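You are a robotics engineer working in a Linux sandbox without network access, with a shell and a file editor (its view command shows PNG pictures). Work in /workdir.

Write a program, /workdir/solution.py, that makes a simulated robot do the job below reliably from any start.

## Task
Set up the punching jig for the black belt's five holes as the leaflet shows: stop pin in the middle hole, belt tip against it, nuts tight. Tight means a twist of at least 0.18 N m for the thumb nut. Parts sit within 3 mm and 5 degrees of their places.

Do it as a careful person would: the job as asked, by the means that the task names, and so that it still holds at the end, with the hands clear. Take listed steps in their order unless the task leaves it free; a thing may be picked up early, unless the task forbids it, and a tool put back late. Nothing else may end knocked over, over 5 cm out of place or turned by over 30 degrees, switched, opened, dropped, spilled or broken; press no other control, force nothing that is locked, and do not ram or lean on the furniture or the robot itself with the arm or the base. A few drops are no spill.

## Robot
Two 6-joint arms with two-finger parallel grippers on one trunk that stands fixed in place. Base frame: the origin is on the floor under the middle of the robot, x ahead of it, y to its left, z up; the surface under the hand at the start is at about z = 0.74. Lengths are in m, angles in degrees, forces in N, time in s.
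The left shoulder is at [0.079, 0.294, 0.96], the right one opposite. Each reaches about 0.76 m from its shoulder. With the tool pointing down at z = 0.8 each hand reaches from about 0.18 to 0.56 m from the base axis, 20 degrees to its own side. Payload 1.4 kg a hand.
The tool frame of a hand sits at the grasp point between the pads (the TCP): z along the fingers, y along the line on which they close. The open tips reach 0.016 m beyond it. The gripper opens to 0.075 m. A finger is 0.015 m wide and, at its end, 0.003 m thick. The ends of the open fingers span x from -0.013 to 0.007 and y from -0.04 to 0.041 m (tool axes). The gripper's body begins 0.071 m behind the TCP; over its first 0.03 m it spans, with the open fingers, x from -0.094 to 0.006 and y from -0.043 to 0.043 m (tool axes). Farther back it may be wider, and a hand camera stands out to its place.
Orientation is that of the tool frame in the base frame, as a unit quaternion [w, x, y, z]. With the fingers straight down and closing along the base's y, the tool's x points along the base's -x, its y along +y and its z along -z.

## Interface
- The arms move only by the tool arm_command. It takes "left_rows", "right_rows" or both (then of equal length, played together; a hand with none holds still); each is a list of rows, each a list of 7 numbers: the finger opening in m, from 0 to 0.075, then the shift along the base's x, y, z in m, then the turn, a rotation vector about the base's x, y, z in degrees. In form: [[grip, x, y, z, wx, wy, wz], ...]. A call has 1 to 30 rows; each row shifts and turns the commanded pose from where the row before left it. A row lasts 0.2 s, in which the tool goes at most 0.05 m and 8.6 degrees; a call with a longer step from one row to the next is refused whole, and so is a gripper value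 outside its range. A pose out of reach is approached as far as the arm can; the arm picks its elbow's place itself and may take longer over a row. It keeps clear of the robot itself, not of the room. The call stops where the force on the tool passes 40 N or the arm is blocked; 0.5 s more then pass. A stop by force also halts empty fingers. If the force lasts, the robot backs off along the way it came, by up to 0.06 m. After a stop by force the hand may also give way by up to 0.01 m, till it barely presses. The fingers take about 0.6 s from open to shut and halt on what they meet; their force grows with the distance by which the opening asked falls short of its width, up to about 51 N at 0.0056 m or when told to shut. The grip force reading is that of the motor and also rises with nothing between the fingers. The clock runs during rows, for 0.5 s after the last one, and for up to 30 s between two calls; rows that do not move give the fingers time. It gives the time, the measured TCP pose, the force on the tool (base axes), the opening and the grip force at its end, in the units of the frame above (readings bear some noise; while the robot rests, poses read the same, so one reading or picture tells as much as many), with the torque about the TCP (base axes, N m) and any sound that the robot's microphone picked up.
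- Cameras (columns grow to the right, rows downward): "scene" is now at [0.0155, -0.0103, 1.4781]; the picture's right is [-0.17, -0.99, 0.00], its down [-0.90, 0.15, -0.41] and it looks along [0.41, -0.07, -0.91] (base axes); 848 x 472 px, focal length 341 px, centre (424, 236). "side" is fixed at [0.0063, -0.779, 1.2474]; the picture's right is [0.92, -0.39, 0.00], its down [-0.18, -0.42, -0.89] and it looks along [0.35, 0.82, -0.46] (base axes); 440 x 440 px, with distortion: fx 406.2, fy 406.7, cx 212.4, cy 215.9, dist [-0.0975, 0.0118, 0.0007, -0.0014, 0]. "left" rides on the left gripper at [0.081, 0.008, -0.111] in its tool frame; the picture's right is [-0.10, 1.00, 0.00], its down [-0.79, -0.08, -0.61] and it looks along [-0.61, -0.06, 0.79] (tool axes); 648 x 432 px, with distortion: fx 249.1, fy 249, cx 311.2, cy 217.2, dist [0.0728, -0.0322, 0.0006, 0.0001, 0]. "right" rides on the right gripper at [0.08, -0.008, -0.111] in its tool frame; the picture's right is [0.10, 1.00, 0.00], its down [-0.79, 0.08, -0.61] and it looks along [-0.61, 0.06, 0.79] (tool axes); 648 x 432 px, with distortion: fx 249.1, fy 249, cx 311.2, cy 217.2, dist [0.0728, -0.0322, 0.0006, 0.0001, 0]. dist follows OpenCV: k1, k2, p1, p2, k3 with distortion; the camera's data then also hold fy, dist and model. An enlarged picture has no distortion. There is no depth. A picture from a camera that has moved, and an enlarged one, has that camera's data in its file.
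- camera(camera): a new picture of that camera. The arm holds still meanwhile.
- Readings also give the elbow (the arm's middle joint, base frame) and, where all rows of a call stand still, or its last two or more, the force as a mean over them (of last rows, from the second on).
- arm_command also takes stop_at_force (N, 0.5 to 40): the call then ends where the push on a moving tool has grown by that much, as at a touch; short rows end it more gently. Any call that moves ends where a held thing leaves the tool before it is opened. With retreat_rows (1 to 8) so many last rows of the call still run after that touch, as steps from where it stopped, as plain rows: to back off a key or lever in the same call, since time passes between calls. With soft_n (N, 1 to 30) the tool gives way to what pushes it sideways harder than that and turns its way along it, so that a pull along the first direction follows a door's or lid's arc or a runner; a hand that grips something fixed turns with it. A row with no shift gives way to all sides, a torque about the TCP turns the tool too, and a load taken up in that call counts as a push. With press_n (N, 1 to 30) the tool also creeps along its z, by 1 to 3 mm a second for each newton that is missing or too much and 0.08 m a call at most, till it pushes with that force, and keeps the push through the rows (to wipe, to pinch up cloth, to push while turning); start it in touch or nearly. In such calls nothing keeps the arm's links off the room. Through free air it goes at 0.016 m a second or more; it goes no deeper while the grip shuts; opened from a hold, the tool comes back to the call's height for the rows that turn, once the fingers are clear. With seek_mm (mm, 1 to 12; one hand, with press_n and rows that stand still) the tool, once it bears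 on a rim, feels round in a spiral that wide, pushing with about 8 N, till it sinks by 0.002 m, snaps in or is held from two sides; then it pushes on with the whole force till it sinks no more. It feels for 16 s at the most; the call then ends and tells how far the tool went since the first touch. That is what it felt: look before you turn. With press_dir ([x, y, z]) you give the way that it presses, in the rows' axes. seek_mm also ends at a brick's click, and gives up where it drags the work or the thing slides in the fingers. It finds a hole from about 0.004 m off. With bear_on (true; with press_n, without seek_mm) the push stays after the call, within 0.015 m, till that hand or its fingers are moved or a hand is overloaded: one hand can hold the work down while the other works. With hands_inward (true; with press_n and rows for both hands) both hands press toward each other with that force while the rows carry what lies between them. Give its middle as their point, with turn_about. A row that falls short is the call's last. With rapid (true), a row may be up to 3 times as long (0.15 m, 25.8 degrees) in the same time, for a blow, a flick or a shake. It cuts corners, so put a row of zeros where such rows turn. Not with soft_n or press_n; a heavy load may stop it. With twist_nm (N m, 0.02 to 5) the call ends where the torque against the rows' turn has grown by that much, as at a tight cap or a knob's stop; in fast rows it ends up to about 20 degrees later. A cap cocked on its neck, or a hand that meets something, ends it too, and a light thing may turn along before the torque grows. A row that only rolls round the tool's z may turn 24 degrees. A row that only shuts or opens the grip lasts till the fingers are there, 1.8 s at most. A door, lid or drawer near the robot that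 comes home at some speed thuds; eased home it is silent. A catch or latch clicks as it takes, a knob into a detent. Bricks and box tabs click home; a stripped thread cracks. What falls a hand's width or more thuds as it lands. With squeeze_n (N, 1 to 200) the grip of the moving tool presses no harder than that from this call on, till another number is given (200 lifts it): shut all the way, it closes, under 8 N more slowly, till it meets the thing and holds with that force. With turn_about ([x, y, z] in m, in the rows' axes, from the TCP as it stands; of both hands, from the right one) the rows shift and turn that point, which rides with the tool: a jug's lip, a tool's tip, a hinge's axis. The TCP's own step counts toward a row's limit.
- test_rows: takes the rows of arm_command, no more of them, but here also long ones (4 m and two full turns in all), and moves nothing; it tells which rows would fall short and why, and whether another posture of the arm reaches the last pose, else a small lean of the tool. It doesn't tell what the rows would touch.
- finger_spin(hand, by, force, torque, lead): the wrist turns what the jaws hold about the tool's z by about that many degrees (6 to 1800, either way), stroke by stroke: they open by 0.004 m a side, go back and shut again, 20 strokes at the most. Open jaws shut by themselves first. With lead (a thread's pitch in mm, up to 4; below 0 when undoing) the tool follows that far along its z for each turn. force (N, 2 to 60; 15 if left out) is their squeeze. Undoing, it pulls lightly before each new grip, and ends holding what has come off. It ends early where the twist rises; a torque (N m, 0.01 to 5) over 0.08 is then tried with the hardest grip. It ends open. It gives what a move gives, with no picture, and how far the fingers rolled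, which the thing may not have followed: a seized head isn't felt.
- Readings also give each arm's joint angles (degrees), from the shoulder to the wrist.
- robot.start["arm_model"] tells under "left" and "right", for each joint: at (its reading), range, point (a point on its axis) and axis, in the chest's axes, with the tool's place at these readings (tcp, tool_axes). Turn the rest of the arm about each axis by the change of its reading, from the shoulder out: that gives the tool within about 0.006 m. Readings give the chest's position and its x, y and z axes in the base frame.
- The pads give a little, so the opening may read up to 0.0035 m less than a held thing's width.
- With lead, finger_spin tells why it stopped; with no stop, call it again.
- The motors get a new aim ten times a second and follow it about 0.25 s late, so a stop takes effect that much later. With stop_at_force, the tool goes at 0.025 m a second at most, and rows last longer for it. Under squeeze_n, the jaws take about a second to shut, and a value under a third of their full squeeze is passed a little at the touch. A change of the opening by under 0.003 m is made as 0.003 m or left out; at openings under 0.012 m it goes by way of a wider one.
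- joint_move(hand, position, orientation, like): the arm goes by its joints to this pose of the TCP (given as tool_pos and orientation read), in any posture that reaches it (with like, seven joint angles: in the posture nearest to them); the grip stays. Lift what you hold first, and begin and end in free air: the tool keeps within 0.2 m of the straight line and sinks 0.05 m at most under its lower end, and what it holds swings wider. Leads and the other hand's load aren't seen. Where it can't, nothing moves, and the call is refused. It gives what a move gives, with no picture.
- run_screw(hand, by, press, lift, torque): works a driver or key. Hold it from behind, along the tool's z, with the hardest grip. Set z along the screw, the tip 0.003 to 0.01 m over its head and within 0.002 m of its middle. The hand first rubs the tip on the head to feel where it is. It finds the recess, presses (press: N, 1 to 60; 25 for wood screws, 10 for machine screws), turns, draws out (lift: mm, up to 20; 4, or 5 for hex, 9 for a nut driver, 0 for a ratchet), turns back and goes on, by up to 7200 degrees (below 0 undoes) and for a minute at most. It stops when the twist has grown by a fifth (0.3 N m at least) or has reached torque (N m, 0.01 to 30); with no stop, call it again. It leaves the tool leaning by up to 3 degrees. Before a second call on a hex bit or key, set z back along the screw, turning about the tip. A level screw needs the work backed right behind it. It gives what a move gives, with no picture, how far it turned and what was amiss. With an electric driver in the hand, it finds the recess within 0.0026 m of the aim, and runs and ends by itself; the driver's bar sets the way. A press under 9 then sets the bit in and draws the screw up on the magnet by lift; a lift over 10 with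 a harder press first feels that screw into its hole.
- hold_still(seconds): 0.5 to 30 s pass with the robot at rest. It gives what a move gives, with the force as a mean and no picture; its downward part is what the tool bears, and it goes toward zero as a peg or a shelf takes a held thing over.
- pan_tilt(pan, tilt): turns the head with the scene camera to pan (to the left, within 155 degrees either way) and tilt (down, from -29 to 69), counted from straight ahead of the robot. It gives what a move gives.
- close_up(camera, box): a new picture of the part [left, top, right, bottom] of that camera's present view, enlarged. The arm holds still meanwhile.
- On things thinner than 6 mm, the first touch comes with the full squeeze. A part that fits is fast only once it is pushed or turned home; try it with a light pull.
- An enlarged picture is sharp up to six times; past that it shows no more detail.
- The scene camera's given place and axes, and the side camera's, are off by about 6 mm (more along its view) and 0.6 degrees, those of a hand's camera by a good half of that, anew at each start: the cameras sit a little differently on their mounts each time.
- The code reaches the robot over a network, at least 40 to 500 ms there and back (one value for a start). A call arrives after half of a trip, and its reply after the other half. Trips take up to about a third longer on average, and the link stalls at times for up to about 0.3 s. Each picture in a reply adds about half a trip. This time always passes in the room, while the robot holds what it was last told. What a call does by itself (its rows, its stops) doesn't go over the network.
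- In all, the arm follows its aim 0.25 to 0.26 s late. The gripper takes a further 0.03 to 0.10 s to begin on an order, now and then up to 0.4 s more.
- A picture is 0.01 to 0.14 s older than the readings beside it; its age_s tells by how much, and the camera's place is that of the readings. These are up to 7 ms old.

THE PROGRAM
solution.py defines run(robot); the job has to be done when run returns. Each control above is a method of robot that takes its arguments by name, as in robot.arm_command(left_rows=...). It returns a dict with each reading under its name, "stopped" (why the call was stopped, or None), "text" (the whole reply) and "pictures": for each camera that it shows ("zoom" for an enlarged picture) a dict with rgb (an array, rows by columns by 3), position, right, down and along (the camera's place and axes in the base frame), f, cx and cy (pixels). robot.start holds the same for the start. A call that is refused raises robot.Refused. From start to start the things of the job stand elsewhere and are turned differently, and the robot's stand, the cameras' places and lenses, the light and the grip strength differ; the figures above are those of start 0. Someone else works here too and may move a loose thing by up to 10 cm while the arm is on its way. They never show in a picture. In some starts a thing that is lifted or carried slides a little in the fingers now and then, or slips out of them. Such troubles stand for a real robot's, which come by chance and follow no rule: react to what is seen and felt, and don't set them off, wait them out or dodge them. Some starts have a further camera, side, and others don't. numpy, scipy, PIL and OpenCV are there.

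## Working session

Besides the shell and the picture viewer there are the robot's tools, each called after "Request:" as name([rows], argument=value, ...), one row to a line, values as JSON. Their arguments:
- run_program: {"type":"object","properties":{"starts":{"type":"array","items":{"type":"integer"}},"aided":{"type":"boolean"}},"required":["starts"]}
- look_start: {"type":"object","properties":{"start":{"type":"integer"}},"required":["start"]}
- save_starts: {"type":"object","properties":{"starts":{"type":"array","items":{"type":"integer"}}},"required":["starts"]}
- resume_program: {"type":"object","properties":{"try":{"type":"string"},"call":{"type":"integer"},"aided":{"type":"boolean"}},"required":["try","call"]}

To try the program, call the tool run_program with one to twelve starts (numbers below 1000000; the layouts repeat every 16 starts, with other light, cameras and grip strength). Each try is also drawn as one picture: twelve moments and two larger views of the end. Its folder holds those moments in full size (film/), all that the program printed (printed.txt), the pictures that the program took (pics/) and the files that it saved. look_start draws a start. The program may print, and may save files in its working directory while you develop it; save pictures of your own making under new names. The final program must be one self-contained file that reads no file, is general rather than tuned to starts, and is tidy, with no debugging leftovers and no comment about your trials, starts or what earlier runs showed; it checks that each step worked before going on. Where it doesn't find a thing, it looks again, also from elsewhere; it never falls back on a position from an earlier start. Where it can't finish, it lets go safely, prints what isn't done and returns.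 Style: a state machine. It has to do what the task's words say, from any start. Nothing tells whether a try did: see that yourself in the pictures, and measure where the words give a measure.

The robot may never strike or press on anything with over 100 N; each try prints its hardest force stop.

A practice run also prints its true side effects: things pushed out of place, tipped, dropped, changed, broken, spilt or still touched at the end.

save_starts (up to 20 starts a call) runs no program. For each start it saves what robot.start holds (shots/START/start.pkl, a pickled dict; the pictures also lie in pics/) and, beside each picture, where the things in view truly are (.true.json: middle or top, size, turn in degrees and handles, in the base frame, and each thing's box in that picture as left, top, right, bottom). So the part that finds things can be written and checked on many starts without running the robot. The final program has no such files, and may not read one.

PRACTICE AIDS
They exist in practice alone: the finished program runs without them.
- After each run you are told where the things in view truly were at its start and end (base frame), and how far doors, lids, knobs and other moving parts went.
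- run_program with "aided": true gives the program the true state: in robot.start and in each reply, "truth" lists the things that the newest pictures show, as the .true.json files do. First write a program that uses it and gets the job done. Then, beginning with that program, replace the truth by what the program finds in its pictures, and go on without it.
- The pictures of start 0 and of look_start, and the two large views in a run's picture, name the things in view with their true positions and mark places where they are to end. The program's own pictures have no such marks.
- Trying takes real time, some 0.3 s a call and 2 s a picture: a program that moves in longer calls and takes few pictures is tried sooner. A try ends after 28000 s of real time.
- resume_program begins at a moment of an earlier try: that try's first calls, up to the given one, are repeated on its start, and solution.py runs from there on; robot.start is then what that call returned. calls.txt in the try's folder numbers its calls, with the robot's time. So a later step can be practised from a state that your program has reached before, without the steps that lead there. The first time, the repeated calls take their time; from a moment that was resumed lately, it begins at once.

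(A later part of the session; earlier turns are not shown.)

```bash
cd /workdir && cat src/d_kin.py src/e_arm.py
```

```text
# ---------------------------------------------------------------- the arms' geometry

SHOULDER_Z = 0.96
SHOULDER_OUT = 0.02
UPPER_ARM = 0.264
FOREARM = np.array([0.245, 0.0, 0.06])
WRIST_DROP = 0.074
WRIST_TO_TCP = np.array([-0.044, 0.0, -0.1663])
DOWN = np.diag([-1.0, 1.0, -1.0, 1.0])
# swing, shoulder, elbow, wrist pitch, wrist lean, roll
JOINT_LOW = np.array([-110.0, -40.0, 20.0, -86.0, -86.0, -117.0])
JOINT_HIGH = np.array([110.0, 116.0, 160.0, 87.0, 86.0, 117.0])
JOINT_AXES = (2, 1, 1, 1, 0, 2)


def arm_base(side):
    return np.array([0.06, 0.3 if side == "left" else -0.3, SHOULDER_Z])


def arm_frames(side, q):
    """The frame after each joint, and the tool's."""
    links = (arm_base(side), (SHOULDER_OUT, 0, 0), (0, 0, UPPER_ARM), FOREARM, (0, 0, -WRIST_DROP), (0, 0, 0))
    frames, T = [], np.eye(4)
    for link, axis, angle in zip(links, JOINT_AXES, q - np.array([0, 0, 90, 90, 0, 0])):
        T = T @ pose(link, rotation(np.eye(3)[axis] * angle * DEG))
        frames.append(T)
    return frames + [T @ pose(WRIST_TO_TCP) @ DOWN]


def joints_for(side, T):
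    """The joint angles for a tool pose; beyond reach, the elbow's angle lies under its range."""
    rot = T[:3, :3] @ DOWN[:3, :3]
    wrist = T[:3, 3] - rot @ WRIST_TO_TCP - arm_base(side)
    swing = np.arctan2(wrist[1], wrist[0])
    rot = rotation((0, 0, -swing)) @ rot
    pitch = np.arctan2(rot[0, 2], rot[2, 2])
    lean, roll = -np.arcsin(np.clip(rot[1, 2], -1, 1)), np.arctan2(rot[1, 0], rot[1, 1])
    out = np.hypot(wrist[0], wrist[1]) - SHOULDER_OUT + WRIST_DROP * np.sin(pitch)
    up = wrist[2] + WRIST_DROP * np.cos(pitch)
    fore = norm(FOREARM)
    cosine = (out ** 2 + up ** 2 - UPPER_ARM ** 2 - fore ** 2) / (2 * UPPER_ARM * fore)
    bend = np.arccos(np.clip(cosine, -1, 1))
    shoulder = np.arctan2(out, up) - np.arctan2(fore * np.sin(bend), UPPER_ARM + fore * np.cos(bend))
    elbow = bend + np.arctan2(FOREARM[2], FOREARM[0]) - 2 * max(cosine - 1, 0)
    return np.array([swing, shoulder, elbow, np.pi + pitch - shoulder - elbow, lean, roll]) / DEG


def joint_margin(q):
    """Degrees that the nearest joint keeps from the end of its range; at a nearly straight elbow they count less."""
    return min((q - JOINT_LOW).min(), (JOINT_HIGH - q).min(), (q[2] - JOINT_LOW[2]) ** 2 / 50)


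def sweep(side, A, B, count):
    """Tool poses from A to B round the arm's base, with the wrist turning within its range."""
    def coordinates(T):
        q, p = joints_for(side, T), T[:3, 3] - arm_base(side)
        return np.array([np.arctan2(p[1], p[0]) / DEG, np.hypot(p[0], p[1]), T[2, 3],
                         q[0], q[1] + q[2] + q[3] - 180, q[4], q[5]])

    poses = []
    for bearing, out, z, swing, pitch, lean, roll in np.linspace(coordinates(A), coordinates(B), count + 1)[1:]:
        p = arm_base(side) + out * np.array([np.cos(bearing * DEG), np.sin(bearing * DEG), 0])
        poses.append(shift(p[0], p[1], z) @ turn("z", swing) @ turn("y", pitch) @ turn("x", lean)
                     @ turn("z", roll) @ DOWN)
    return poses


def levers(side, q):
    """The lever in m by which the hand's weight turns each joint."""
    frames = arm_frames(side, q)
    weight = apply(frames[-1], (-0.044, 0, -0.11))
    arms = [(weight - T[:3, 3], T[:3, axis]) for T, axis in zip(frames, JOINT_AXES)]
    return np.array([r[0] * a[1] - r[1] * a[0] for r, a in arms])


# ---------------------------------------------------------------- the robot

class Trouble(Exception):
    """A step did not go as planned."""


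class Link:
    """Passes calls on to the robot and keeps its newest readings."""

    def __init__(self, robot):
        self.robot, self.readings = robot, robot.start

    def call(self, control, **arguments):
        try:
            reply = getattr(self.robot, control)(**arguments)
        except self.robot.Refused as refusal:
            raise Trouble(f"{control} was refused: {refusal}")
        if "left_tool_pos" in reply:
            self.readings = reply
        return reply

    def close_up(self, camera, whole, points, most=6.0):
        """An enlarged picture that holds the points; whole is the camera's full view."""
        uv = np.clip(whole.project(points), 0, whole.size)
        low, high = uv.min(0) - 6, uv.max(0) + 6
        size = whole.size * np.clip(((high - low) / whole.size).max(), 1 / most, 0.98)
        corner = np.clip((low + high - size) / 2, 0, whole.size - size)
        area = [int(v) for v in (*corner, *(corner + size))]
        return self.call("close_up", camera=camera, box=area)["pictures"]["zoom"]


# What makes the true hand and its camera differ from the readings: the joints' zeros, their sag for
# each metre of lever, the camera's seat, the arm's stand, and play that changes as the arm moves.
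ZEROS, SAG, SEAT, STAND, PLAY = (slice(6 * k, 6 * k + 6) for k in range(5))
STEP_UNITS = np.repeat([MM, DEG], 3)
ERROR_MEAN = np.r_[np.zeros(6), 0, 0.8, 1.5, 4, 10, 0, np.zeros(18)]
ERROR_SPREAD = np.r_[1, 1, 1, 2.5, 2.5, 3, 0, 1, 2, 3, 4, 0, 3, 3, 3, 0.2, 0.2, 0.2,
                     10, 10, 2.5, 0.05, 0.05, 0.5, 0.7, 0.7, 0.6, 0.13, 0.13, 0.15]
BENCH_MIDDLE = shift(0.45, 0, TABLE)
ROW_LENGTH, ROW_TURN, ROWS_PER_CALL = 0.03, 7.0, 30


def camera_seat(side):
    s = 1 if side == "left" else -1
    axes = np.array([[-0.1 * s, 1, 0], [-0.79, -0.078 * s, -0.612], [-0.61, -0.061 * s, 0.79]]).T
    return pose((0.0805, 0.008 * s, -0.111), Rotation.from_matrix(axes).as_matrix()) @ turn("y", -0.13)


def row_between(A, B):
    return np.r_[B[:3, 3] - A[:3, 3], rotation_vector(B[:3, :3] @ A[:3, :3].T) / DEG]


class Arm:
    """One arm, moved in true poses; a Kalman filter learns its errors from what its camera sees."""

    def __init__(self, link, side):
        self.link, self.side = link, side
        self.error, self.cov = ERROR_MEAN.copy(), np.diag(ERROR_SPREAD ** 2)
        self.whole = View(link.robot.start["pictures"][side])
        self.nominal_seat = camera_seat(side)
        self.grip = FULL_OPENING
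        self.failures = []  # tool poses at which a step went wrong

    def read(self, name):
        return np.asarray(self.link.readings[f"{self.side}_{name}"], float)

    @property
    def reading(self):
        return pose(self.read("tool_pos"), Rotation.from_quat(np.roll(self.read("orientation"), -1)).as_matrix())

    @property
    def opening(self):
        return float(self.read("grip_width"))

    @property
    def tool(self):
        return self.tool_by(self.error)

    @property
    def camera(self):
        return self.tool @ self.seat_by(self.error)

    def seat_by(self, error):
        return self.nominal_seat @ nudge(error[SEAT] * STEP_UNITS)

    def stand_by(self, error):
        return BENCH_MIDDLE @ nudge(error[STAND] * STEP_UNITS) @ inv(BENCH_MIDDLE)

    def pose_at(self, q, error):
        q = q + error[ZEROS] + error[SAG] * levers(self.side, q)
        return self.stand_by(error) @ arm_frames(self.side, q)[-1] @ nudge(error[PLAY] * STEP_UNITS)

    def tool_by(self, error):
        return self.pose_at(joints_for(self.side, self.reading), error)

    def joints_at(self, T):
        """The joint readings at which the tool truly has that pose."""
        error = self.error
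        q = joints_for(self.side, inv(self.stand_by(error)) @ T @ inv(nudge(error[PLAY] * STEP_UNITS)))
        return q - error[ZEROS] - error[SAG] * levers(self.side, q - error[ZEROS])

    def reading_at(self, T):
        q = np.clip(self.joints_at(T), JOINT_LOW, JOINT_HIGH)
        return arm_frames(self.side, q)[-1] @ inv(self.pose_at(q, self.error)) @ T

    def margin(self, T):
        return joint_margin(joints_for(self.side, inv(self.stand_by(self.error)) @ T) - self.error[ZEROS])

    def within_reach(self, T, margin=2):
        """The pose, or the one near it that the joints allow."""
        if self.margin(T) > margin:
            return T
        q = np.clip(self.joints_at(T), JOINT_LOW + margin + (0, 0, 8, 0, 0, 0), JOINT_HIGH - margin)
        return self.pose_at(q, self.error)

    def allows(self, T):
        """Whether the robot, which keeps at a distance from itself, would let the tool come down to that pose."""
        T = shift(-4 * MM) @ T
        path = sweep(self.side, self.tool, self.within_reach(shift(0.05, 0, 0.18) @ T), 5) + [raised(T, 0.03), T]
        readings = [self.reading] + [self.reading_at(T) for T in path]
        rows = [[0.04, *row_between(A, B).tolist()] for A, B in zip(readings, readings[1:])]
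        short = re.search(r"fall short: row ([\d, ]+)", self.link.call("test_rows", **{f"{self.side}_rows": rows})["text"])
        return not short or max(map(int, re.findall(r"\d+", short[1]))) < len(rows) - 1

    # -- seeing

    def look(self, points, most=6.0):
        self.whole.camera = self.camera
        return View(self.link.close_up(self.side, self.whole, points, most), self.whole.camera)

    def learn(self, views, solids, placed, others=()):
        """Fit something whose pose is known; placed(error) is that pose in the camera's frame."""
        known = placed(self.error)
        H = np.stack([step_of(inv(known) @ placed(self.error + 0.01 * e)) for e in np.eye(len(self.error))], 1) / 0.01
        expected = H @ self.cov @ H.T + spread(0.12, 0.03)
        T = self.camera @ known
        found = fit(views, solids, T, expected, others)
        if found.quality > SEEN:
            gain = self.cov @ H.T @ inv(expected)
            self.error = self.error + gain @ step_of(inv(T) @ found.pose)
            self.cov = self.cov - gain @ (expected - found.cov) @ gain.T
            for view in views:
                view.camera = self.camera
        return found.quality > SEEN

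    def learn_from(self, views, solids, T, others=()):
        return self.learn(views, solids, lambda error: inv(self.tool_by(error) @ self.seat_by(error)) @ T, others)

    def learn_seat(self):
        fingers = finger_solids(self.opening, "finger")
        view = self.look(apply(self.tool, [(0, s * 0.05, z) for s in SIGNS for z in (0.03, -0.025)]))
        return self.learn([view], fingers, lambda error: inv(self.seat_by(error)))

    def loosen(self, share):
        """Forget that share of what is known of the play."""
        keep = np.ones(len(self.error))
        keep[PLAY] = np.sqrt(1 - share)
        self.error = self.error * keep
        self.cov = self.cov * np.outer(keep, keep) + np.diag((1 - keep ** 2) * ERROR_SPREAD ** 2)

    # -- moving

    def send(self, rows, **options):
        """Run rows of (shift, turn); the reason is returned if the robot stops them."""
        before = self.reading
        rows = [[float(v) for v in (self.grip, *row)] for row in rows]
        stopped = None
        while rows and not stopped:
            stopped = self.link.call("arm_command", **{f"{self.side}_rows": rows[:ROWS_PER_CALL]}, **options)["stopped"]
            rows = rows[ROWS_PER_CALL:]
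        distance, angle = gap(before, self.reading)
        self.loosen(1 - np.exp(-0.04 - distance / 0.08 - angle / 25))
        return stopped

    def drive(self, path, length=ROW_LENGTH, **options):
        """Shift the arm's aim as from the path's first pose through the others."""
        rows, readings = [], [self.reading_at(T) for T in path]
        for A, B in zip(readings, readings[1:]):
            distance, angle = gap(A, B)
            count = int(max(distance / length, angle / ROW_TURN)) + 1
            rows += [row_between(A, B) / count] * count
        return self.send(rows + [np.zeros(6)], **options)

    def move(self, path, length=ROW_LENGTH):
        """Go through free air along the poses."""
        stopped = self.drive([self.tool] + path, length)
        if stopped:
            raise Trouble(f"the {self.side} arm was stopped: {stopped}")

    def glide(self, T, length=ROW_LENGTH):
        A = self.tool
        distance, angle = gap(A, T)
        count = int(max(distance / length, angle / ROW_TURN) * 1.05) + 1
        self.move([blend(A, T, (k + 1) / count) for k in range(count)], length)

    def settle(self, T, within=0.7 * MM, length=ROW_LENGTH):
        """Go straight to the pose and correct by the readings till the tool rests there."""
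        for _ in range(4):
            distance, angle = norm((T - self.tool)[:3, 3] * (1, 1, 0.5)), gap(self.tool, T)[1]
            if distance < within and angle < within / MM * 0.7:
                break
            self.glide(T if distance > 2 * MM or angle > 2 else blend(self.tool, T, 0.7), length)

    def step(self, T):
        """Shift the aim as far as the pose is from the tool; how far the tool fell short of that is returned."""
        self.move([T])
        return (T - self.tool)[:3, 3]

    def lower(self, T, rim=0.0, floor=0.0):
        """Go down toward the pose in short steps till the tool bears on something or is at `floor` over it.

        The tool is steered till it is at `rim` over the pose. Its height over the pose is returned.
        """
        forces, lags = [self.read("ft_force")[2]], [0.0]
        while (height := self.tool[2, 3] - T[2, 3]) > floor + 0.6 * MM:
            clear = min(abs(height - rim + MM) - 2 * MM, height - 2 * MM if floor < 0 else height - floor)
            aim = blend(self.tool, raised(T, height), 0.4 * (height > rim))
            lags.append(lags[-1] - self.step(raised(aim, -np.clip(clear, 1.5 * MM, 5 * MM)))[2])
            forces.append(self.read("ft_force")[2])
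            lag, push = lags[-1] - max(min(lags[-8:]), 0), forces[-1] - np.median(forces[:-1])
            if lag > 6.5 * MM or (lag > 2.2 * MM and push > 4):
                height = self.tool[2, 3] - T[2, 3]
                self.step(raised(self.tool, lag - MM))
                break
        return height

    def seek(self):
        """Feel round for the hole, pressing lightly."""
        self.send([np.zeros(6)] * 2, press_n=6, seek_mm=3, press_dir=[0, 0, -1])

    def set_grip(self, opening, **options):
        self.grip = float(np.clip(opening, 0, FULL_OPENING))
        return self.send([np.zeros(6)] * 2, **options)

    def parking_pose(self):
        s = 1 if self.side == "left" else -1
        return shift(0.14, 0.55 * s, 0.98) @ turn("z", 60 * s) @ DOWN


def swing(side, A, B):
    """The sweep from A to B in steps of one row."""
    for count in itertools.count(1):
        path = sweep(side, A, B, count)
        steps = np.array([gap(a, b) for a, b in zip([A] + path, path)])
        if np.all(steps < (0.95 * ROW_LENGTH, 0.95 * ROW_TURN)):
            return path
```

```bash
cd /workdir && cat src/f_bench.py src/g_plan.py
```

```text
# ---------------------------------------------------------------- the bench

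class Thing:
    """A part of the job. seat: its place in the jig's frame. pose: where it was last seen, if anywhere."""

    def __init__(self, kind, x, y, z):
        self.kind, self.seat = kind, shift(x * MM, y * MM, z * MM)
        self.pose = self.last_pose = None
        self.placed = False
        self.twist = 0.0
        self.tries = 0

    @property
    def done(self):
        return self.placed and (self.kind is not NUT or self.twist >= TIGHT_ENOUGH)

    @property
    def body(self):
        return self.kind.solids, self.pose


def things_in_order():
    guide_top = BLOCK_TOP + 28
    belt_top = BED_TOP + 3.4
    return [Thing(PAD, 0, 0, PLATE_TOP + 5),
            Thing(PIN, STOP_X, 0, BED_TOP + 5),
            Thing(BELT, STOP_X + 8 + 126, 0, BED_TOP + 30),
            Thing(GUIDE, 0, 0, guide_top - 14),
            *(Thing(NUT, x, y, guide_top + 7) for x, y in STUDS),
            *(Thing(PUNCH, HOLE_PITCH * k, 0, belt_top + 36) for k in range(-2, 3)),
            Thing(BAR, 0, 0, belt_top + 72 + 2)]


class Relief:
    """The height of all that stands on the table, on a grid of 1 mm."""

    CORNER, SHAPE = np.array([-0.1, -0.9]), (1000, 1800)
    TIGHT, ROOMY = 1, 6

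    def __init__(self, clutter, bodies):
        self.height = cv2.resize(clutter, self.SHAPE[::-1], interpolation=cv2.INTER_NEAREST)
        for solids, T in bodies:
            for solid in solids:
                if not solid.flat:
                    self.add(solid.moved(T))
        self.widened = {side: cv2.dilate(self.height, cv2.getStructuringElement(cv2.MORPH_ELLIPSE, (2 * side + 1,) * 2))
                        for side in (self.TIGHT, self.ROOMY)}

    def cells(self, points):
        return np.clip(((points[:, :2] - self.CORNER) / MM + 0.5).astype(int), 0, np.array(self.SHAPE) - 1).T

    def add(self, solid):
        i, j = self.cells(solid.corners)
        area = np.s_[i.min():i.max() + 1, j.min():j.max() + 1]
        x, y = np.mgrid[area] * MM + self.CORNER[:, None, None]
        top, bottom = np.full(x.shape, 9.0), np.zeros(x.shape)
        for a, b, c, d in solid.planes:
            z = -(a * x + b * y + d) / (c if abs(c) > 1e-6 else 1e-6)
            top, bottom = (top, np.maximum(bottom, z)) if c < -1e-6 else (np.minimum(top, z), bottom)
        self.height[area] = np.maximum(self.height[area], np.where(top >= bottom, top, 0))

    def room(self, points, side):
        """How far the points could sink before one came within `side` mm of something."""
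        return (points[:, 2] - self.widened[side][tuple(self.cells(points))]).min()


def clutter_in(view, known):
    """Heights, on a grid of 4 mm, of whatever the view shows beside the table and the known bodies."""
    tone = cv2.GaussianBlur(view.tone, (0, 0), 0.7) - table_tone(view)
    other = ((np.abs(tone[..., 1]) > 0.1) | (np.abs(tone[..., 2]) > 0.16)).astype(np.uint8)
    for solids, T in known:
        other &= 1 - cv2.dilate(silhouette(view, solids, T, np.zeros(2), view.size), np.ones((7, 7), np.uint8))
    other = cv2.morphologyEx(other, cv2.MORPH_OPEN, np.ones((3, 3), np.uint8))
    other = cv2.morphologyEx(other, cv2.MORPH_CLOSE, np.ones((7, 7), np.uint8))
    x, y = (np.indices(np.array(Relief.SHAPE) // 4) + 0.5) * 4 * MM + Relief.CORNER[:, None, None]
    height = np.zeros(x.shape, np.float32)
    alive = np.flatnonzero((x > 0.21) & ((np.abs(y) < 0.55) | (x > 0.36)))
    for z in np.arange(0.005, 0.3, 0.01):
        uv = np.clip(view.project(np.c_[x.flat[alive], y.flat[alive], np.full(len(alive), TABLE + z)]), 0, view.size - 1)
        alive = alive[other[uv[:, 1].round().astype(int), uv[:, 0].round().astype(int)] > 0]
        height.flat[alive] = z
    height = np.where(height > 0.08, height, 0.02 * (height > 0))
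    for board in boards_in((height > 0.08) & (x < 0.8)):
        height = np.where(board, np.minimum(0.02 + 4 * MM * EASEL_SLOPE * np.cumsum(board, axis=0), 0.3), height)
    return (TABLE + height).astype(np.float32)


def boards_in(tall):
    """Masks of the tall patches that are so wide as to be leaflets, which lean back on their easels."""
    count, labels, patches, _ = cv2.connectedComponentsWithStats(cv2.dilate(tall.astype(np.uint8), np.ones((1, 13))))
    for k in range(1, count):
        if patches[k, cv2.CC_STAT_WIDTH] * 4 * MM > 0.35:
            hull = cv2.convexHull(cv2.findNonZero((tall & (labels == k)).astype(np.uint8)))
            yield cv2.fillConvexPoly(np.zeros(tall.shape, np.uint8), hull, 1)


def at_rest(kind, T):
    """The pose made level if it is nearly one in which the thing rests; a round thing gets a level y."""
    for rest in kind.rests:
        across = np.cross(T[:3, 2], UP)
        if kind.round and norm(across) > 0.2:
            T = pose(T[:3, 3], np.c_[np.cross(-unit(across), T[:3, 2]), -unit(across), T[:3, 2]])
        level = pose(T[:3, 3]) @ turn("z", heading(T @ inv(rest))) @ pose(rot=rest[:3, :3])
        if gap(level, T)[1] < 4:
            over = T[2, 3] - TABLE - rest[2, 3]
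            return raised(level, -over) if over < 2.5 * MM else level
    return T


class Bench:
    """Where everything is, as the scene camera shows it."""

    def __init__(self, link):
        self.link = link
        self.things = things_in_order()
        self.jig = None
        self.furniture = {}
        self.whole, self.tiles, self.clutter = None, [], None
        self.earlier = []  # the tiles from when nothing was missing
        self.mistakes = []  # (kind, pose) of what turned out to be something else

    def goal(self, thing):
        """Where the thing belongs; the punches and the bar go by where the guide has come to sit."""
        guide = next(other for other in self.things if other.kind is GUIDE)
        if thing.kind in (PUNCH, BAR) and guide.placed:
            return guide.pose @ inv(guide.seat) @ thing.seat
        return self.jig @ thing.seat

    def assembly(self, but=None):
        """The jig with what has been put on it, in the jig's frame."""
        return JIG.solids + [solid.moved(inv(self.jig) @ thing.pose) for thing in self.things
                             if thing.placed and thing is not but for solid in thing.kind.solids]

    def loose_bodies(self, but=None):
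        return [(kind.solids, T) for kind, T in self.furniture.items()] + [(TRUNK, np.eye(4))] + [
            thing.body for thing in self.things if thing.pose is not None and not thing.placed and thing is not but]

    def bodies(self, but=None):
        return self.loose_bodies(but) + ([] if self.jig is None else [(self.assembly(but), self.jig)])

    def relief(self, but=None):
        return Relief(self.clutter, self.bodies(but))

    def look(self, points, most=5.0):
        return View(self.link.close_up("scene", self.whole, points, most), self.whole.camera)

    def take_pictures(self):
        self.whole = View(self.link.call("camera", camera="scene")["pictures"]["scene"], self.whole and self.whole.camera)
        self.tiles = [self.look([(x, y + side, TABLE) for x in (0.13, 0.72) for side in (-0.2, 0.2)])
                      for y in (0.27, -0.3)]

    def trust(self, kind, T):
        """Less than 1 for a pose that is upside down, or like one that a hand's camera has refuted."""
        refuted = sum(other is kind and gap(T, wrong)[0] < 0.015 and T[:3, 2] @ wrong[:3, 2] > 0.7
                      for other, wrong in self.mistakes)
        return 0.8 ** (refuted + (T[2, 2] < -0.5))

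    def best_fit(self, kind, guesses, look, mm=(3, 3, 1.5), degrees=(0.5, 0.5, 4)):
        """The pose of the guess that fits best in an enlarged picture, or None."""
        known = self.bodies()
        best, best_worth, view = None, 0.36, None
        guesses = [(score * self.trust(kind, T), T) for score, T in guesses]
        for score, T in sorted(guesses, key=lambda guess: -guess[0])[:12]:
            if score < best_worth:
                break
            corners = apply(T, kind.skin)
            if view is None or not view.inside(view.project(corners), 12).all():
                view = look(np.vstack([corners + 0.012, corners - 0.012]))
            found = fit([view], kind.solids, T, world_spread(T, mm, degrees), known)
            if score * found.quality > best_worth:
                best, best_worth = found.pose, score * found.quality
        return best

    def find(self, kind, views, look, **doubts):
        """The pose of a thing of that kind that isn't known yet, by its colour, or None."""
        guesses = [guess for view in views for guess in search_colour(view, kind, self.bodies())]
        return self.best_fit(kind, guesses, look, **doubts)

    def find_anew(self, kind):
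        """The pose of a thing of that kind where the pictures have changed, or None."""
        guesses = [guess for tile, earlier in zip(self.tiles, self.earlier)
                   for guess in search(tile, change(tile, earlier), kind, kind.solids, self.bodies())]
        return self.best_fit(kind, guesses, self.look, (3, 3, 3), (4, 4, 5))

    def find_jig(self):
        """The jig lies flat on the table, which also tells how the camera is off."""
        self.whole, self.jig, self.furniture, self.earlier = None, None, {}, []
        self.take_pictures()
        seen = self.find(JIG, self.tiles, self.look, mm=(3, 3, 8))
        if seen is None:
            raise Trouble("the jig is not to be seen")
        self.jig = shift(*seen[:2, 3], TABLE) @ turn("z", heading(seen))
        for view in [self.whole] + self.tiles:
            view.camera = self.jig @ inv(seen) @ view.camera

    def find_furniture(self):
        for kind in (RACK, HOLDER):
            seen = self.find(kind, self.tiles, self.look)
            if seen is not None:
                self.furniture[kind] = at_rest(kind, seen)
        if RACK not in self.furniture:
            raise Trouble("the rack is not to be seen")
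        holes = [self.furniture[RACK] @ shift(RACK_PITCH * k * MM, 0, 42 * MM) for k in range(-2, 3)]
        holes.sort(key=lambda T: gap(T, self.jig)[0])
        for thing, T in zip((thing for thing in self.things if thing.kind is PUNCH), holes):
            thing.pose = T

    def still_there(self, thing):
        """Whether the pictures show the thing where it was, or can't show that place."""
        tile = min(self.tiles, key=lambda tile: norm(tile.project(thing.pose[:3, 3]) - tile.centre))
        found = fit([tile], thing.kind.solids, thing.pose, world_spread(thing.pose, (2, 2, 1), (0.3, 0.3, 1)),
                    self.bodies(thing))
        return found.quality > SEEN or found.count < 25

    def survey(self):
        """Bring the places of the loose things up to date."""
        self.take_pictures()
        loose = [thing for thing in self.things if not thing.placed]
        for thing in loose:
            if thing.pose is not None and thing.kind is not PUNCH and not self.still_there(thing):
                thing.pose = None
        lost = False
        for thing in loose:
            if thing.pose is None:
                seen = None
                if thing.last_pose is not None:
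                    seen = self.best_fit(thing.kind, [(0.7, thing.last_pose), (0.7, self.goal(thing))], self.look)
                    seen = self.find_anew(thing.kind) if seen is None else seen
                seen = self.find(thing.kind, self.tiles, self.look) if seen is None else seen
                thing.pose = None if seen is None else at_rest(thing.kind, seen)
                lost |= seen is None and thing.last_pose is not None
        self.earlier = self.earlier if lost else self.tiles
        self.clutter = clutter_in(self.whole, self.bodies())


# ---------------------------------------------------------------- planning

# grip: the tool's pose in the thing's frame. source, target: the thing's pose, turned to suit that grip.
Transfer = namedtuple("Transfer", "arm grip source opening target final")
Hold = namedtuple("Hold", "arm grip cost")
Option = namedtuple("Option", "worth hold pose opening")
TILTS = (0, -10, 10, -20, 20, -30, 30, 38, 45, -38, -45, -52, 52, 60)
HOVER = 0.04  # from this height over its work the hand is wide open
LETTING_GO = 5 * MM
NUT_OPENING = 36 * MM
RING_STEP = 6


def grips_for(kind, rough=False):
    """(cost, grip) of the ways to hold a thing. A tilt below zero lowers the fingers' heels.

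    Rough grips only serve to shift a thing on the table: they may lean, or take a round thing end over.
    """
    flips = (0,) if len(kind.turns) > 1 else (0, 180)
    tilts, leans = TILTS, (0,)
    if rough:
        tilts, leans = (TILTS + (90, -90, 135, -135), leans) if kind.round else (tilts, (0, -7, 7, -13, 13))
    grips = []
    for (rank, pinch), flip, tilt, lean in itertools.product(enumerate(kind.pinches), flips, tilts, leans):
        if not lean or pinch[2] + kind.width / 2 * np.tan(abs(lean) * DEG) < kind.skin[:, 2].max() + MM:
            grip = pose(pinch) @ turn("z", flip) @ turn("x", lean) @ DOWN @ turn("y", -tilt) @ pose(-PINCH)
            grips.append((0.12 * rank + 0.02 * min(abs(tilt), abs(abs(tilt) - 90)) + 0.08 * abs(lean), grip))
    return grips


def from_above(T):
    return T[2, 2] < -0.4 and abs(T[2, 1]) < 0.25


def rate(arm, T, rise, relief, skins):
    """(worth, opening) of working with the tool at T and up to `rise` above it, or None if it can't be."""
    if not from_above(T):
        return None
    margin = arm.margin(T)
    if margin < 3 or (margin := min(margin, arm.margin(raised(T, rise)))) < 3:
        return None
    failures = sum(np.abs((T - other) * (1, 1, 1, 10)).max() < 0.13 for other in arm.failures)
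    for rank, (opening, skin) in enumerate(skins if failures < 2 else ()):
        points = apply(T, skin)
        if relief.room(points, Relief.TIGHT) > 1.2 * MM:
            if relief.room(apply(raised(T, HOVER), OPEN_HAND), Relief.ROOMY) < 3 * MM:
                return None
            roomy = relief.room(points, Relief.ROOMY) > 1.2 * MM
            return 0.05 * min(margin, 15) + 0.5 * roomy - 0.3 * rank - 1.5 * failures, opening
    return None


def options_at(kind, T, rise, relief, extras, holds):
    """For each hold, the best turn of the thing at T for it, or None."""
    skins = [(kind.width + extra, hand_skin(kind.width + extra)) for extra in extras]
    found = []
    for hold in holds:
        rated = ((rate(hold.arm, T @ turned @ hold.grip, rise, relief, skins), T @ turned) for turned in kind.turns)
        found.append(max((Option(rating[0], hold, turned, rating[1]) for rating, turned in rated if rating),
                         key=lambda option: option.worth, default=None))
    return found


def best_pair(picks, places, final):
    """(worth, transfer) of the best hold that serves at both ends, or None."""
    pairs = [(a.worth + b.worth - a.hold.cost, Transfer(a.hold.arm, a.hold.grip, a.pose, a.opening, b.pose, final))
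             for a, b in zip(picks, places) if a and b]
    return max(pairs, key=lambda pair: pair[0], default=None)


def free_spots(kind, rest, relief):
    """Poses in which the thing can be laid down between the arms."""
    for x, y, yaw in itertools.product(np.arange(0.26, 0.52, 0.05), np.arange(-0.3, 0.31, 0.05),
                                       range(0, 360 if abs(rest[2, 2]) < 0.5 else 360 // len(kind.turns), 30)):
        T = shift(x, y, TABLE) @ turn("z", yaw) @ rest
        points = apply(T, kind.skin[::3])
        if all(relief.room(points + (a, b, 0), Relief.ROOMY) > -MM for a in (-0.01, 0.01) for b in (-0.01, 0.01)):
            yield T


def plan_transfer(arms, thing, goal, relief):
    """The best way to take the thing to its goal, or else to a spot from which it can be taken there."""
    kind = thing.kind

    def holds(rough):
        return [Hold(arm, grip, cost) for arm in arms for cost, grip in grips_for(kind, rough)]

    def picks(T, among):
        return options_at(kind, T, HOVER, relief, (14 * MM, 7 * MM), among)

    def places(T, among, entry=0.0):
        return options_at(kind, T, entry + 0.015, relief, (LETTING_GO,), among)

    def shortlist(options, rest):
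        def works_at_rest(option):
            tools = (rest @ turned @ option.hold.grip for turned in kind.turns)
            return any(from_above(T) and apply(T, hand_skin(kind.width))[:, 2].min() > 1.2 * MM for T in tools)

        ranked = sorted((option for option in options if option), key=lambda option: option.hold.cost - option.worth)
        return list(itertools.islice(filter(works_at_rest, ranked), 6))

    def relays(starts, ends, rest):
        for spot in free_spots(kind, rest, relief) if starts and ends else ():
            down = best_pair(starts, places(spot, [option.hold for option in starts]), False)
            up = down and best_pair(picks(spot, [option.hold for option in ends]), ends, True)
            if up:
                yield down[0] + up[0] - gap(spot, thing.pose)[0], down[1]

    at_goal = places(goal, holds(False), kind.entry)
    best = best_pair(picks(thing.pose, holds(False)), at_goal, True)
    at_source = [] if best else picks(thing.pose, holds(True))
    for rest in kind.rests:
        best = best or max(relays(shortlist(at_source, rest), shortlist(at_goal, rest), rest),
                           key=lambda pair: pair[0], default=None)


def plan_strokes(arms, nut, relief):
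    """The arm and its tool poses, clockwise round the nut, for the longest stroke that is handy."""
    skins = [(NUT_OPENING, hand_skin(NUT_OPENING))]
    best, best_worth = None, -np.inf
    for arm, (cost, grip) in itertools.product(arms, grips_for(NUT)):
        ring = [pose(nut[:3, 3]) @ turn("z", -yaw) @ grip for yaw in range(0, 360, RING_STEP)]
        ratings = [rate(arm, T, 0.03, relief, skins) for T in ring]
        for usable, run in itertools.groupby(zip(ring * 2, ratings * 2), lambda pair: pair[1] is not None):
            run = list(run)
            for first in range(max(len(run) - 25, 1) if usable and len(run) > 5 else 0):
                poses, rated = zip(*run[first:first + 26])
                worth = np.mean([rating[0] for rating in rated]) + 0.08 * len(poses) - cost
                if worth > best_worth:
                    best, best_worth = (arm, list(poses)), worth
    if best is None:
        raise Trouble("no hand can turn the nut")
    return best


def route(arm, goal, skin, relief):
    """Legs (up, across, down) from the tool's pose to the goal, on which the skin keeps clear."""
    start = arm.tool

    def above(T, level):
        T = raised(T, max(level - T[2, 3], 0))
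        return arm.within_reach(shift(max(0.24 - T[0, 3], 0) * (abs(T[1, 3]) < 0.5)) @ T, 4)

    def drawn_in(T):
        out = T[:3, 3] - arm_base(arm.side)
        return arm.within_reach(shift(*out[:2] * min(0.33 / norm(out[:2]) - 1, 0)) @ T, 4)

    best, best_room = None, -np.inf
    for rise, inward in itertools.product(np.arange(0, 0.14, 0.015), (False, True)):
        level = max(start[2, 3], goal[2, 3]) + rise
        stops = [above(start, level), above(goal, level)]
        stops[1:1] = [drawn_in(T) for T in stops] if inward else []
        across = [arm.within_reach(T) for A, B in zip(stops, stops[1:]) for T in swing(arm.side, A, B)]
        dense = [blend(A, B, share) for A, B in zip([stops[0]] + across, across) for share in (0, 0.33, 0.67, 1)]
        room = min(relief.room(apply(T, skin), Relief.ROOMY) for T in dense)
        if room > best_room:
            best, best_room = (stops[0], across), room
        if room > 0.014:
            break
    if best_room < 0.002:
        raise Trouble(f"the {arm.side} arm has no clear way")
    return best


def travel(arm, goal, skin, relief):
    top, across = route(arm, goal, skin, relief)
    if gap(arm.tool, top)[0] > 2 * MM:
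        arm.glide(top, 0.02)
    arm.move(across)
    arm.settle(arm.within_reach(goal), 2 * MM, 0.02)
```

```bash
cd /workdir && cat src/h_job.py
```

```text
# ---------------------------------------------------------------- the job

MOST_TROUBLES, MOST_TRIES = 40, 9
BELT_GAP = 6 * MM
HEAD_POSES = ((0, 57), (-15, 57), (15, 57), (0, 50), (0, 64))


def vantage(arm, point, relief, unlike=(), distance=0.12):
    """A pose from which the hand's camera sees the point, turned away from the poses in `unlike`."""
    options = []
    for yaw, tilt, lean in itertools.product(range(0, 360, 20), (-30, -15, 0, 15, 30), (-25, 0, 25)):
        T = pose(point) @ turn("z", yaw) @ DOWN @ turn("y", tilt) @ turn("x", lean) @ shift(-0.02, 0, -distance)
        eye = (T @ arm.nominal_seat)[:3, 3]
        if eye[0] > 0.24 and arm.margin(T) > 10 and arm.margin(raised(T, 0.03)) > 3 \
                and relief.room(apply(T, OPEN_HAND), Relief.ROOMY) > 0.03:
            novelty = min([gap(T, other)[1] for other in unlike] + [85])
            effort = np.abs(joints_for(arm.side, T) - joints_for(arm.side, arm.tool)).max()
            options.append((novelty - 0.3 * (abs(tilt) + abs(lean)) - 0.05 * effort, T))
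    if not options:
        raise Trouble(f"the {arm.side} arm can't look there")
    return max(options, key=lambda option: option[0])[1]


def level_like(T, like, kind):
    """The seen pose T, but tilted as `like` is and, for a round thing, turned about its axis as that is."""
    if kind.round and abs(like[2, 2]) > 0.9:
        return pose(T[:3, 3], like[:3, :3])
    axis = 2 if kind.round else 0
    yaw = np.arctan2(T[1, axis], T[0, axis]) - np.arctan2(like[1, axis], like[0, axis])
    return pose(T[:3, 3], rotation(UP * yaw) @ like[:3, :3])


def between_pads(held, grip, pivoted=True):
    """The thing's pose in the tool's frame once the pads have centred and squared it."""
    step = step_of(pose(-PINCH) @ held @ grip @ pose(PINCH)) * (1, 0, 1, 0, pivoted, 0)
    return pose(PINCH) @ nudge(step) @ pose(-PINCH) @ inv(grip)


class Job:
    """The state machine: each state does its step and returns the next state."""

    def __init__(self, robot):
        self.link = Link(robot)
        self.arms = [Arm(self.link, side) for side in ("left", "right")]
        self.bench = Bench(self.link)
        self.arm = self.thing = self.transfer = self.relief = None
        self.held = None  # the carried thing's pose in the tool's frame
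        self.ring = None  # the tool's poses in a stroke round a nut
        self.lost_at = None  # where the hand was at the last trouble
        self.strokes = 0
        self.troubles = 0

    def run(self, state=None):
        state = state or self.prepare
        while state:
            try:
                state = state()
            except Exception as trouble:
                print(f"{state.__name__}: {trouble}")
                self.troubles += 1
                state = self.recover if self.troubles < MOST_TROUBLES + 4 else self.report

    # -- getting to know the bench and the arms

    def prepare(self):
        for arm in self.arms:
            arm.move(swing(arm.side, arm.tool, arm.parking_pose()))
        pan, tilt = HEAD_POSES[self.troubles]
        self.link.call("pan_tilt", pan=pan, tilt=tilt)
        self.bench.find_jig()
        self.bench.find_furniture()
        self.bench.survey()
        return self.calibrate

    def calibrate(self):
        relief = self.bench.relief()
        for arm in self.arms:
            self.take_arm(arm)
            used, good = [], 0
            while good < 4:
                if len(used) == 8:
                    raise Trouble(f"the {arm.side} hand's camera does not find the jig")
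                used.append(vantage(arm, self.bench.jig[:3, 3], relief, used))
                travel(arm, used[-1], OPEN_HAND, relief)
                arm.learn_seat()
                good += self.sight_jig(arm, [arm.look(apply(self.bench.jig, JIG.skin))])
        return self.survey

    def park(self, arm):
        if gap(arm.tool, arm.parking_pose())[0] > 0.03:
            travel(arm, arm.parking_pose(), hand_skin(arm.opening), self.bench.relief())

    def take_arm(self, arm):
        self.arm = arm
        for other in self.arms:
            if other is not arm:
                self.park(other)

    def sight_jig(self, arm, views):
        others = self.bench.loose_bodies(self.thing) + [(hand_solids(arm.opening), arm.tool)]
        if self.held is not None:
            others.append((self.thing.kind.solids, arm.tool @ self.held))
        return arm.learn_from(views, self.bench.assembly(), self.bench.jig, others)

    def sight_thing(self, T, mm, degrees):
        """Fit the thing, lying near T, in a picture of the hand's camera; None if it isn't there."""
        arm, kind = self.arm, self.thing.kind
        points = apply(T, kind.skin)
        view = arm.look(np.vstack([points + 2.5 * mm[0] * MM, points - 2.5 * mm[0] * MM]))
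        others = self.bench.bodies(self.thing) + [(hand_solids(arm.opening), arm.tool)]
        found = fit([view], kind.solids, T, world_spread(T, mm, degrees), others)
        return found.pose if found.quality > SEEN else None

    def sight_held(self, views, mm, degrees):
        arm, kind = self.arm, self.thing.kind
        others = self.bench.bodies(self.thing) + [(hand_solids(arm.opening), arm.tool)]
        A = carry_step(inv(self.held) @ pose(PINCH))
        doubt = A @ spread(np.array([mm, 0.3, mm]), np.array([0.3, degrees, 0.3])) @ A.T
        found = fit(views, kind.solids, arm.tool @ self.held, doubt, others)
        if found.quality > SEEN:
            self.held = inv(arm.tool) @ found.pose
        return found.quality > SEEN

    def survey(self):
        self.take_arm(None)
        self.bench.survey()
        return self.plan

    def scout(self):
        """Look with the hands' cameras where the thing was lost, along the trunk and round the jig."""
        thing, bench = self.thing, self.bench
        spots = [self.lost_at] if thing.last_pose is not None else []
        spots += [(0.19, y) for y in (-0.22, -0.42, -0.02, 0.2, 0.42)]
        spots += [bench.jig[:2, 3] + (x, y) for x in (0.08, -0.08) for y in (-0.32, -0.1, 0.12, 0.32)]
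        for x, y in spots:
            arm = self.arms[int(y < 0)]
            self.take_arm(arm)
            try:
                T = vantage(arm, (x, y, TABLE), self.relief, distance=0.17)
            except Trouble:
                continue
            travel(arm, T, OPEN_HAND, self.relief)
            view = arm.look([(x + a, y + b, TABLE) for a in (-0.12, 0.12) for b in (-0.14, 0.14)])
            seen = bench.find(thing.kind, [view], arm.look)
            if seen is not None:
                thing.pose = at_rest(thing.kind, seen)
                return self.plan
        bench.mistakes.clear()
        raise Trouble(f"the {thing.kind.name} is not to be seen")

    # -- fetching a thing

    def plan(self):
        self.thing = next((thing for thing in self.bench.things if not thing.done), None)
        if self.thing is None or self.given_up():
            return self.finish
        self.transfer, self.relief = None, self.bench.relief(self.thing)
        if self.thing.pose is None:
            return self.scout
        if self.thing.placed:
            return self.reach_nut
        self.transfer = plan_transfer(self.arms, self.thing, self.bench.goal(self.thing), self.relief)
        if self.transfer is None:
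            for arm in self.arms:
                arm.failures.clear()
            raise Trouble(f"no way was found to take the {self.thing.kind.name} to its place")
        arm = self.transfer.arm
        for T in (self.transfer.source, self.transfer.target):
            if not arm.allows(T @ self.transfer.grip):
                arm.failures += [T @ self.transfer.grip] * 2
                return self.plan
        self.take_arm(arm)
        return self.approach

    def approach(self):
        arm, thing, transfer = self.arm, self.thing, self.transfer
        source = transfer.source
        top = apply(source, thing.kind.skin)[:, 2].max()
        low = top + 6 * MM - apply(source @ transfer.grip, OPEN_HAND[:len(FINGER_SKIN)])[:, 2].min()
        arm.grip = FULL_OPENING
        travel(arm, raised(source @ transfer.grip, low + 0.035), OPEN_HAND, self.bench.relief())
        for mm, degrees in (((6, 6, 1.5), (0.6, 0.6, 5)), ((1.5, 1.5, 1), (0.5, 0.5, 1.5))):
            seen = self.sight_thing(source, mm, degrees)
            if seen is None:
                self.bench.mistakes.append((thing.kind, source))
                raise Trouble(f"the {thing.kind.name} is not where it was")
            source = level_like(seen, transfer.source, thing.kind)
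            arm.grip = transfer.opening
            arm.settle(raised(source @ transfer.grip, low))
        thing.pose = source
        return self.grasp

    def gripping(self):
        return self.arm.grip == 0 and -4.5 * MM < self.arm.opening - self.thing.kind.width < 2.5 * MM

    def shut(self):
        self.arm.set_grip(0, squeeze_n=self.thing.kind.squeeze)
        if not self.gripping():
            raise Trouble(f"the {self.thing.kind.name} is not between the fingers")

    def grasp(self):
        arm, thing, kind = self.arm, self.thing, self.thing.kind
        if arm.lower(thing.pose @ self.transfer.grip) > 3 * MM:
            raise Trouble(f"the fingers can't get down to the {kind.name}")
        self.shut()
        self.held = between_pads(inv(arm.tool) @ thing.pose, self.transfer.grip)
        arm.glide(raised(arm.tool, 0.04), 0.012)
        self.sight_held([arm.look(apply(arm.tool @ self.held, kind.skin))], 1.5, 1.5)
        return self.carry

    # -- putting it in place

    def tool_for(self, height):
        """The tool's pose that holds the thing that high over its target."""
        target, held = raised(self.transfer.target, height), self.held
        if self.thing.kind is BELT and self.transfer.final:  # it goes down short of the pin, and the bed levels it
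            target, held = target @ shift(BELT_GAP), between_pads(held, self.transfer.grip, pivoted=False)
        return target @ inv(held)

    def carry(self):
        arm, kind = self.arm, self.thing.kind
        skin = np.vstack([hand_skin(kind.width), apply(self.held, kind.skin)])
        travel(arm, self.tool_for(kind.entry + 0.015), skin, self.relief)
        return self.align if self.transfer.final else self.insert

    def align(self):
        arm, kind = self.arm, self.thing.kind
        for k in range(4):
            near = apply(self.transfer.target, [(a * 0.07, b * 0.05, 0) for a in SIGNS for b in SIGNS])
            views = [arm.look(near), arm.look(apply(arm.tool @ self.held, kind.skin) - (0, 0, 0.004), 4)]
            self.sight_jig(arm, views)
            self.sight_held(views, *((0.7, 0.7) if k else (3, 4)))
            hover = self.tool_for(kind.entry + 4 * MM)
            if norm((hover - arm.tool)[:3, 3] * (1, 1, 0.3)) < MM and gap(hover, arm.tool)[1] < 0.8:
                break
            arm.settle(hover, length=0.008)
        return self.insert

    def insert(self):
        arm, kind, final = self.arm, self.thing.kind, self.transfer.final
        rest = THREAD_LENGTH * MM if kind is NUT and final else 0
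        seat = self.tool_for(rest)
        height = arm.lower(seat, (kind.entry - rest) * (final or kind.round), -4 * MM)
        if height > 2.5 * MM and kind is not BELT:
            arm.seek()
            height = arm.lower(seat, np.inf, -4 * MM)
        if height > 2.5 * MM and not self.given_up():
            raise Trouble(f"the {kind.name} does not go down into its place")
        return self.slide if kind is BELT and final else self.release

    def slide(self):
        """Let the belt come to lie flat, take it again and push its tip up to the stop pin."""
        arm, way = self.arm, -self.bench.jig[:3, 0]
        arm.set_grip(BELT.width + LETTING_GO)
        self.shut()
        start, lag = arm.tool, 0.0
        while lag < 4 * MM:
            if (arm.tool - start)[:3, 3] @ way > BELT_GAP + 10 * MM:
                raise Trouble("the belt's tip does not meet the stop pin")
            lag += arm.step(pose(1.5 * MM * way) @ arm.tool) @ way
        arm.step(pose((1.5 * MM - lag) * way) @ arm.tool)
        return self.release

    def withdraw(self):
        self.arm.set_grip(self.thing.kind.width + LETTING_GO)
        self.held = None
        self.arm.glide(self.arm.within_reach(raised(self.arm.tool, 0.04)), 0.012)
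        self.arm.set_grip(FULL_OPENING)

    def release(self):
        self.thing.pose = self.arm.tool @ self.held
        self.withdraw()
        return self.check if self.transfer.final else self.survey

    def check(self):
        arm, thing, kind = self.arm, self.thing, self.thing.kind
        goal = raised(self.bench.goal(thing), THREAD_LENGTH * MM * (kind is NUT))
        self.sight_jig(arm, [arm.look(apply(self.bench.jig, JIG.skin))])
        seen = self.sight_thing(goal, (1.5, 1.5, 1.5), (1, 1, 1))
        if seen is not None:
            ray = unit(apply(seen, kind.pinches[0]) - arm.camera[:3, 3])  # the camera is least sure of the distance
            seen = pose(ray * np.clip((goal - seen)[2, 3] / ray[2], -3 * MM, 3 * MM)) @ seen
            thing.pose = level_like(seen, goal, kind)
            thing.placed = gap(thing.pose, goal)[0] < 2.5 * MM and gap(thing.pose, goal)[1] < 3
        if not thing.placed:
            raise Trouble(f"the {kind.name} does not sit right")
        return self.plan if kind is NUT else self.survey

    # -- screwing a nut down

    def nut_height(self):
        return max(self.thing.pose[2, 3] - self.bench.goal(self.thing)[2, 3], 0)

    def sight_nut(self):
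        goal = self.bench.goal(self.thing)
        seen = self.sight_thing(self.thing.pose, (1, 1, 1.5), (1, 1, 1))
        if seen is not None:
            self.thing.pose = raised(goal, seen[2, 3] - goal[2, 3])

    def reach_nut(self):
        arm, self.ring = plan_strokes(self.arms, self.bench.goal(self.thing), self.relief)
        self.take_arm(arm)
        self.strokes = 0
        arm.grip = NUT_OPENING
        travel(arm, raised(self.ring[0], 0.04), hand_skin(NUT_OPENING), self.bench.relief())
        self.sight_jig(arm, [arm.look(apply(self.bench.jig, JIG.skin))])
        arm.settle(raised(self.ring[0], 0.028))
        if arm.lower(raised(self.ring[0], self.nut_height())) > 3 * MM:
            raise Trouble("the fingers can't get down to the thumb nut")
        return self.stroke

    def ring_place(self):
        return int(np.argmin([gap(T, self.arm.tool)[1] for T in self.ring]))

    def stroke(self):
        """One clockwise stroke; it ends early where the nut comes to bear."""
        arm, nut = self.arm, self.thing
        self.strokes += 1
        self.shut()
        height, lead = self.nut_height(), THREAD_PITCH * MM * RING_STEP / 360
        path = [raised(T, max(height - k * lead, 0)) for k, T in enumerate(self.ring)]
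        stopped = arm.drive(path, twist_nm=0.2)
        nut.pose = raised(nut.pose, path[self.ring_place()][2, 3] - path[0][2, 3])
        return self.tighten if stopped else self.regrip

    def regrip(self):
        arm = self.arm
        if self.strokes * len(self.ring) * RING_STEP > 360 * 2 * THREAD_LENGTH / THREAD_PITCH:
            raise Trouble("the thumb nut does not come tight")
        arm.set_grip(NUT_OPENING)
        arm.move([raised(T, self.nut_height()) for T in self.ring[self.ring_place()::-1]])
        if self.strokes % 4 == 0:
            self.sight_nut()
        arm.settle(raised(self.ring[0], self.nut_height()), MM)
        return self.stroke

    def tighten(self):
        """Turn on by small steps, reading the twist."""
        arm, nut = self.arm, self.thing
        axis = pose(self.bench.goal(nut)[:3, 3])
        twists = [0.0]
        while len(twists) < 20 and self.ring_place() < len(self.ring) - 1 and min(twists[-2:]) < TIGHT:
            arm.step(axis @ turn("z", -2) @ inv(axis) @ arm.tool)
            lever = (arm.tool - axis)[:3, 3]
            twists.append((arm.read("torque") + np.cross(lever, arm.read("ft_force")))[2] - IDLE_TWIST)
        nut.twist = max(map(min, twists, twists[1:]), default=0.0)
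        if not nut.done or (nut.twist < TIGHT and len(twists) < 20):
            return self.regrip
        arm.step(axis @ turn("z", 2) @ inv(axis) @ arm.tool)
        self.withdraw()
        self.sight_jig(arm, [arm.look(apply(self.bench.jig, JIG.skin))])
        self.sight_nut()
        if self.nut_height() > 2.5 * MM:
            nut.twist = 0.0
            raise Trouble("the thumb nut binds before it is down")
        return self.survey

    # -- troubles and the end

    def given_up(self):
        return self.troubles >= MOST_TROUBLES or (self.thing is not None and self.thing.tries >= MOST_TRIES)

    def recover(self):
        """Try again with the thing in the hand, put it back, or let go and look anew."""
        arm, thing = self.arm, self.thing
        if thing is None:
            return self.prepare if self.troubles < len(HEAD_POSES) else self.report
        thing.tries += 1
        if self.held is not None and self.gripping():
            if self.transfer.final and (thing.tries % 3 == 0 or self.given_up()):
                arm.failures.append(self.transfer.target @ self.transfer.grip)
                self.transfer = self.transfer._replace(target=thing.pose, final=False)
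            return self.carry
        if self.transfer is not None:
            self.transfer.arm.failures.append(self.transfer.source @ self.transfer.grip)
            self.transfer = None
        if arm is not None:
            self.lost_at = arm.tool[:2, 3]
            self.withdraw()
        if not thing.placed and thing.pose is not None:
            thing.pose, thing.last_pose = None, thing.pose
        return self.survey

    def finish(self):
        self.take_arm(None)
        view = self.bench.look(apply(self.bench.jig, JIG.skin))
        for thing in self.bench.things:
            if thing.placed:
                fit([view], thing.kind.solids, thing.pose, world_spread(thing.pose, (1.5, 1.5, 1), (1, 1, 1)), self.bench.bodies(thing))
        return self.report

    def report(self):
        for thing in self.bench.things:
            if not thing.done:
                print(f"not done: {'tightening' if thing.placed else 'placing'} the {thing.kind.name}")
```

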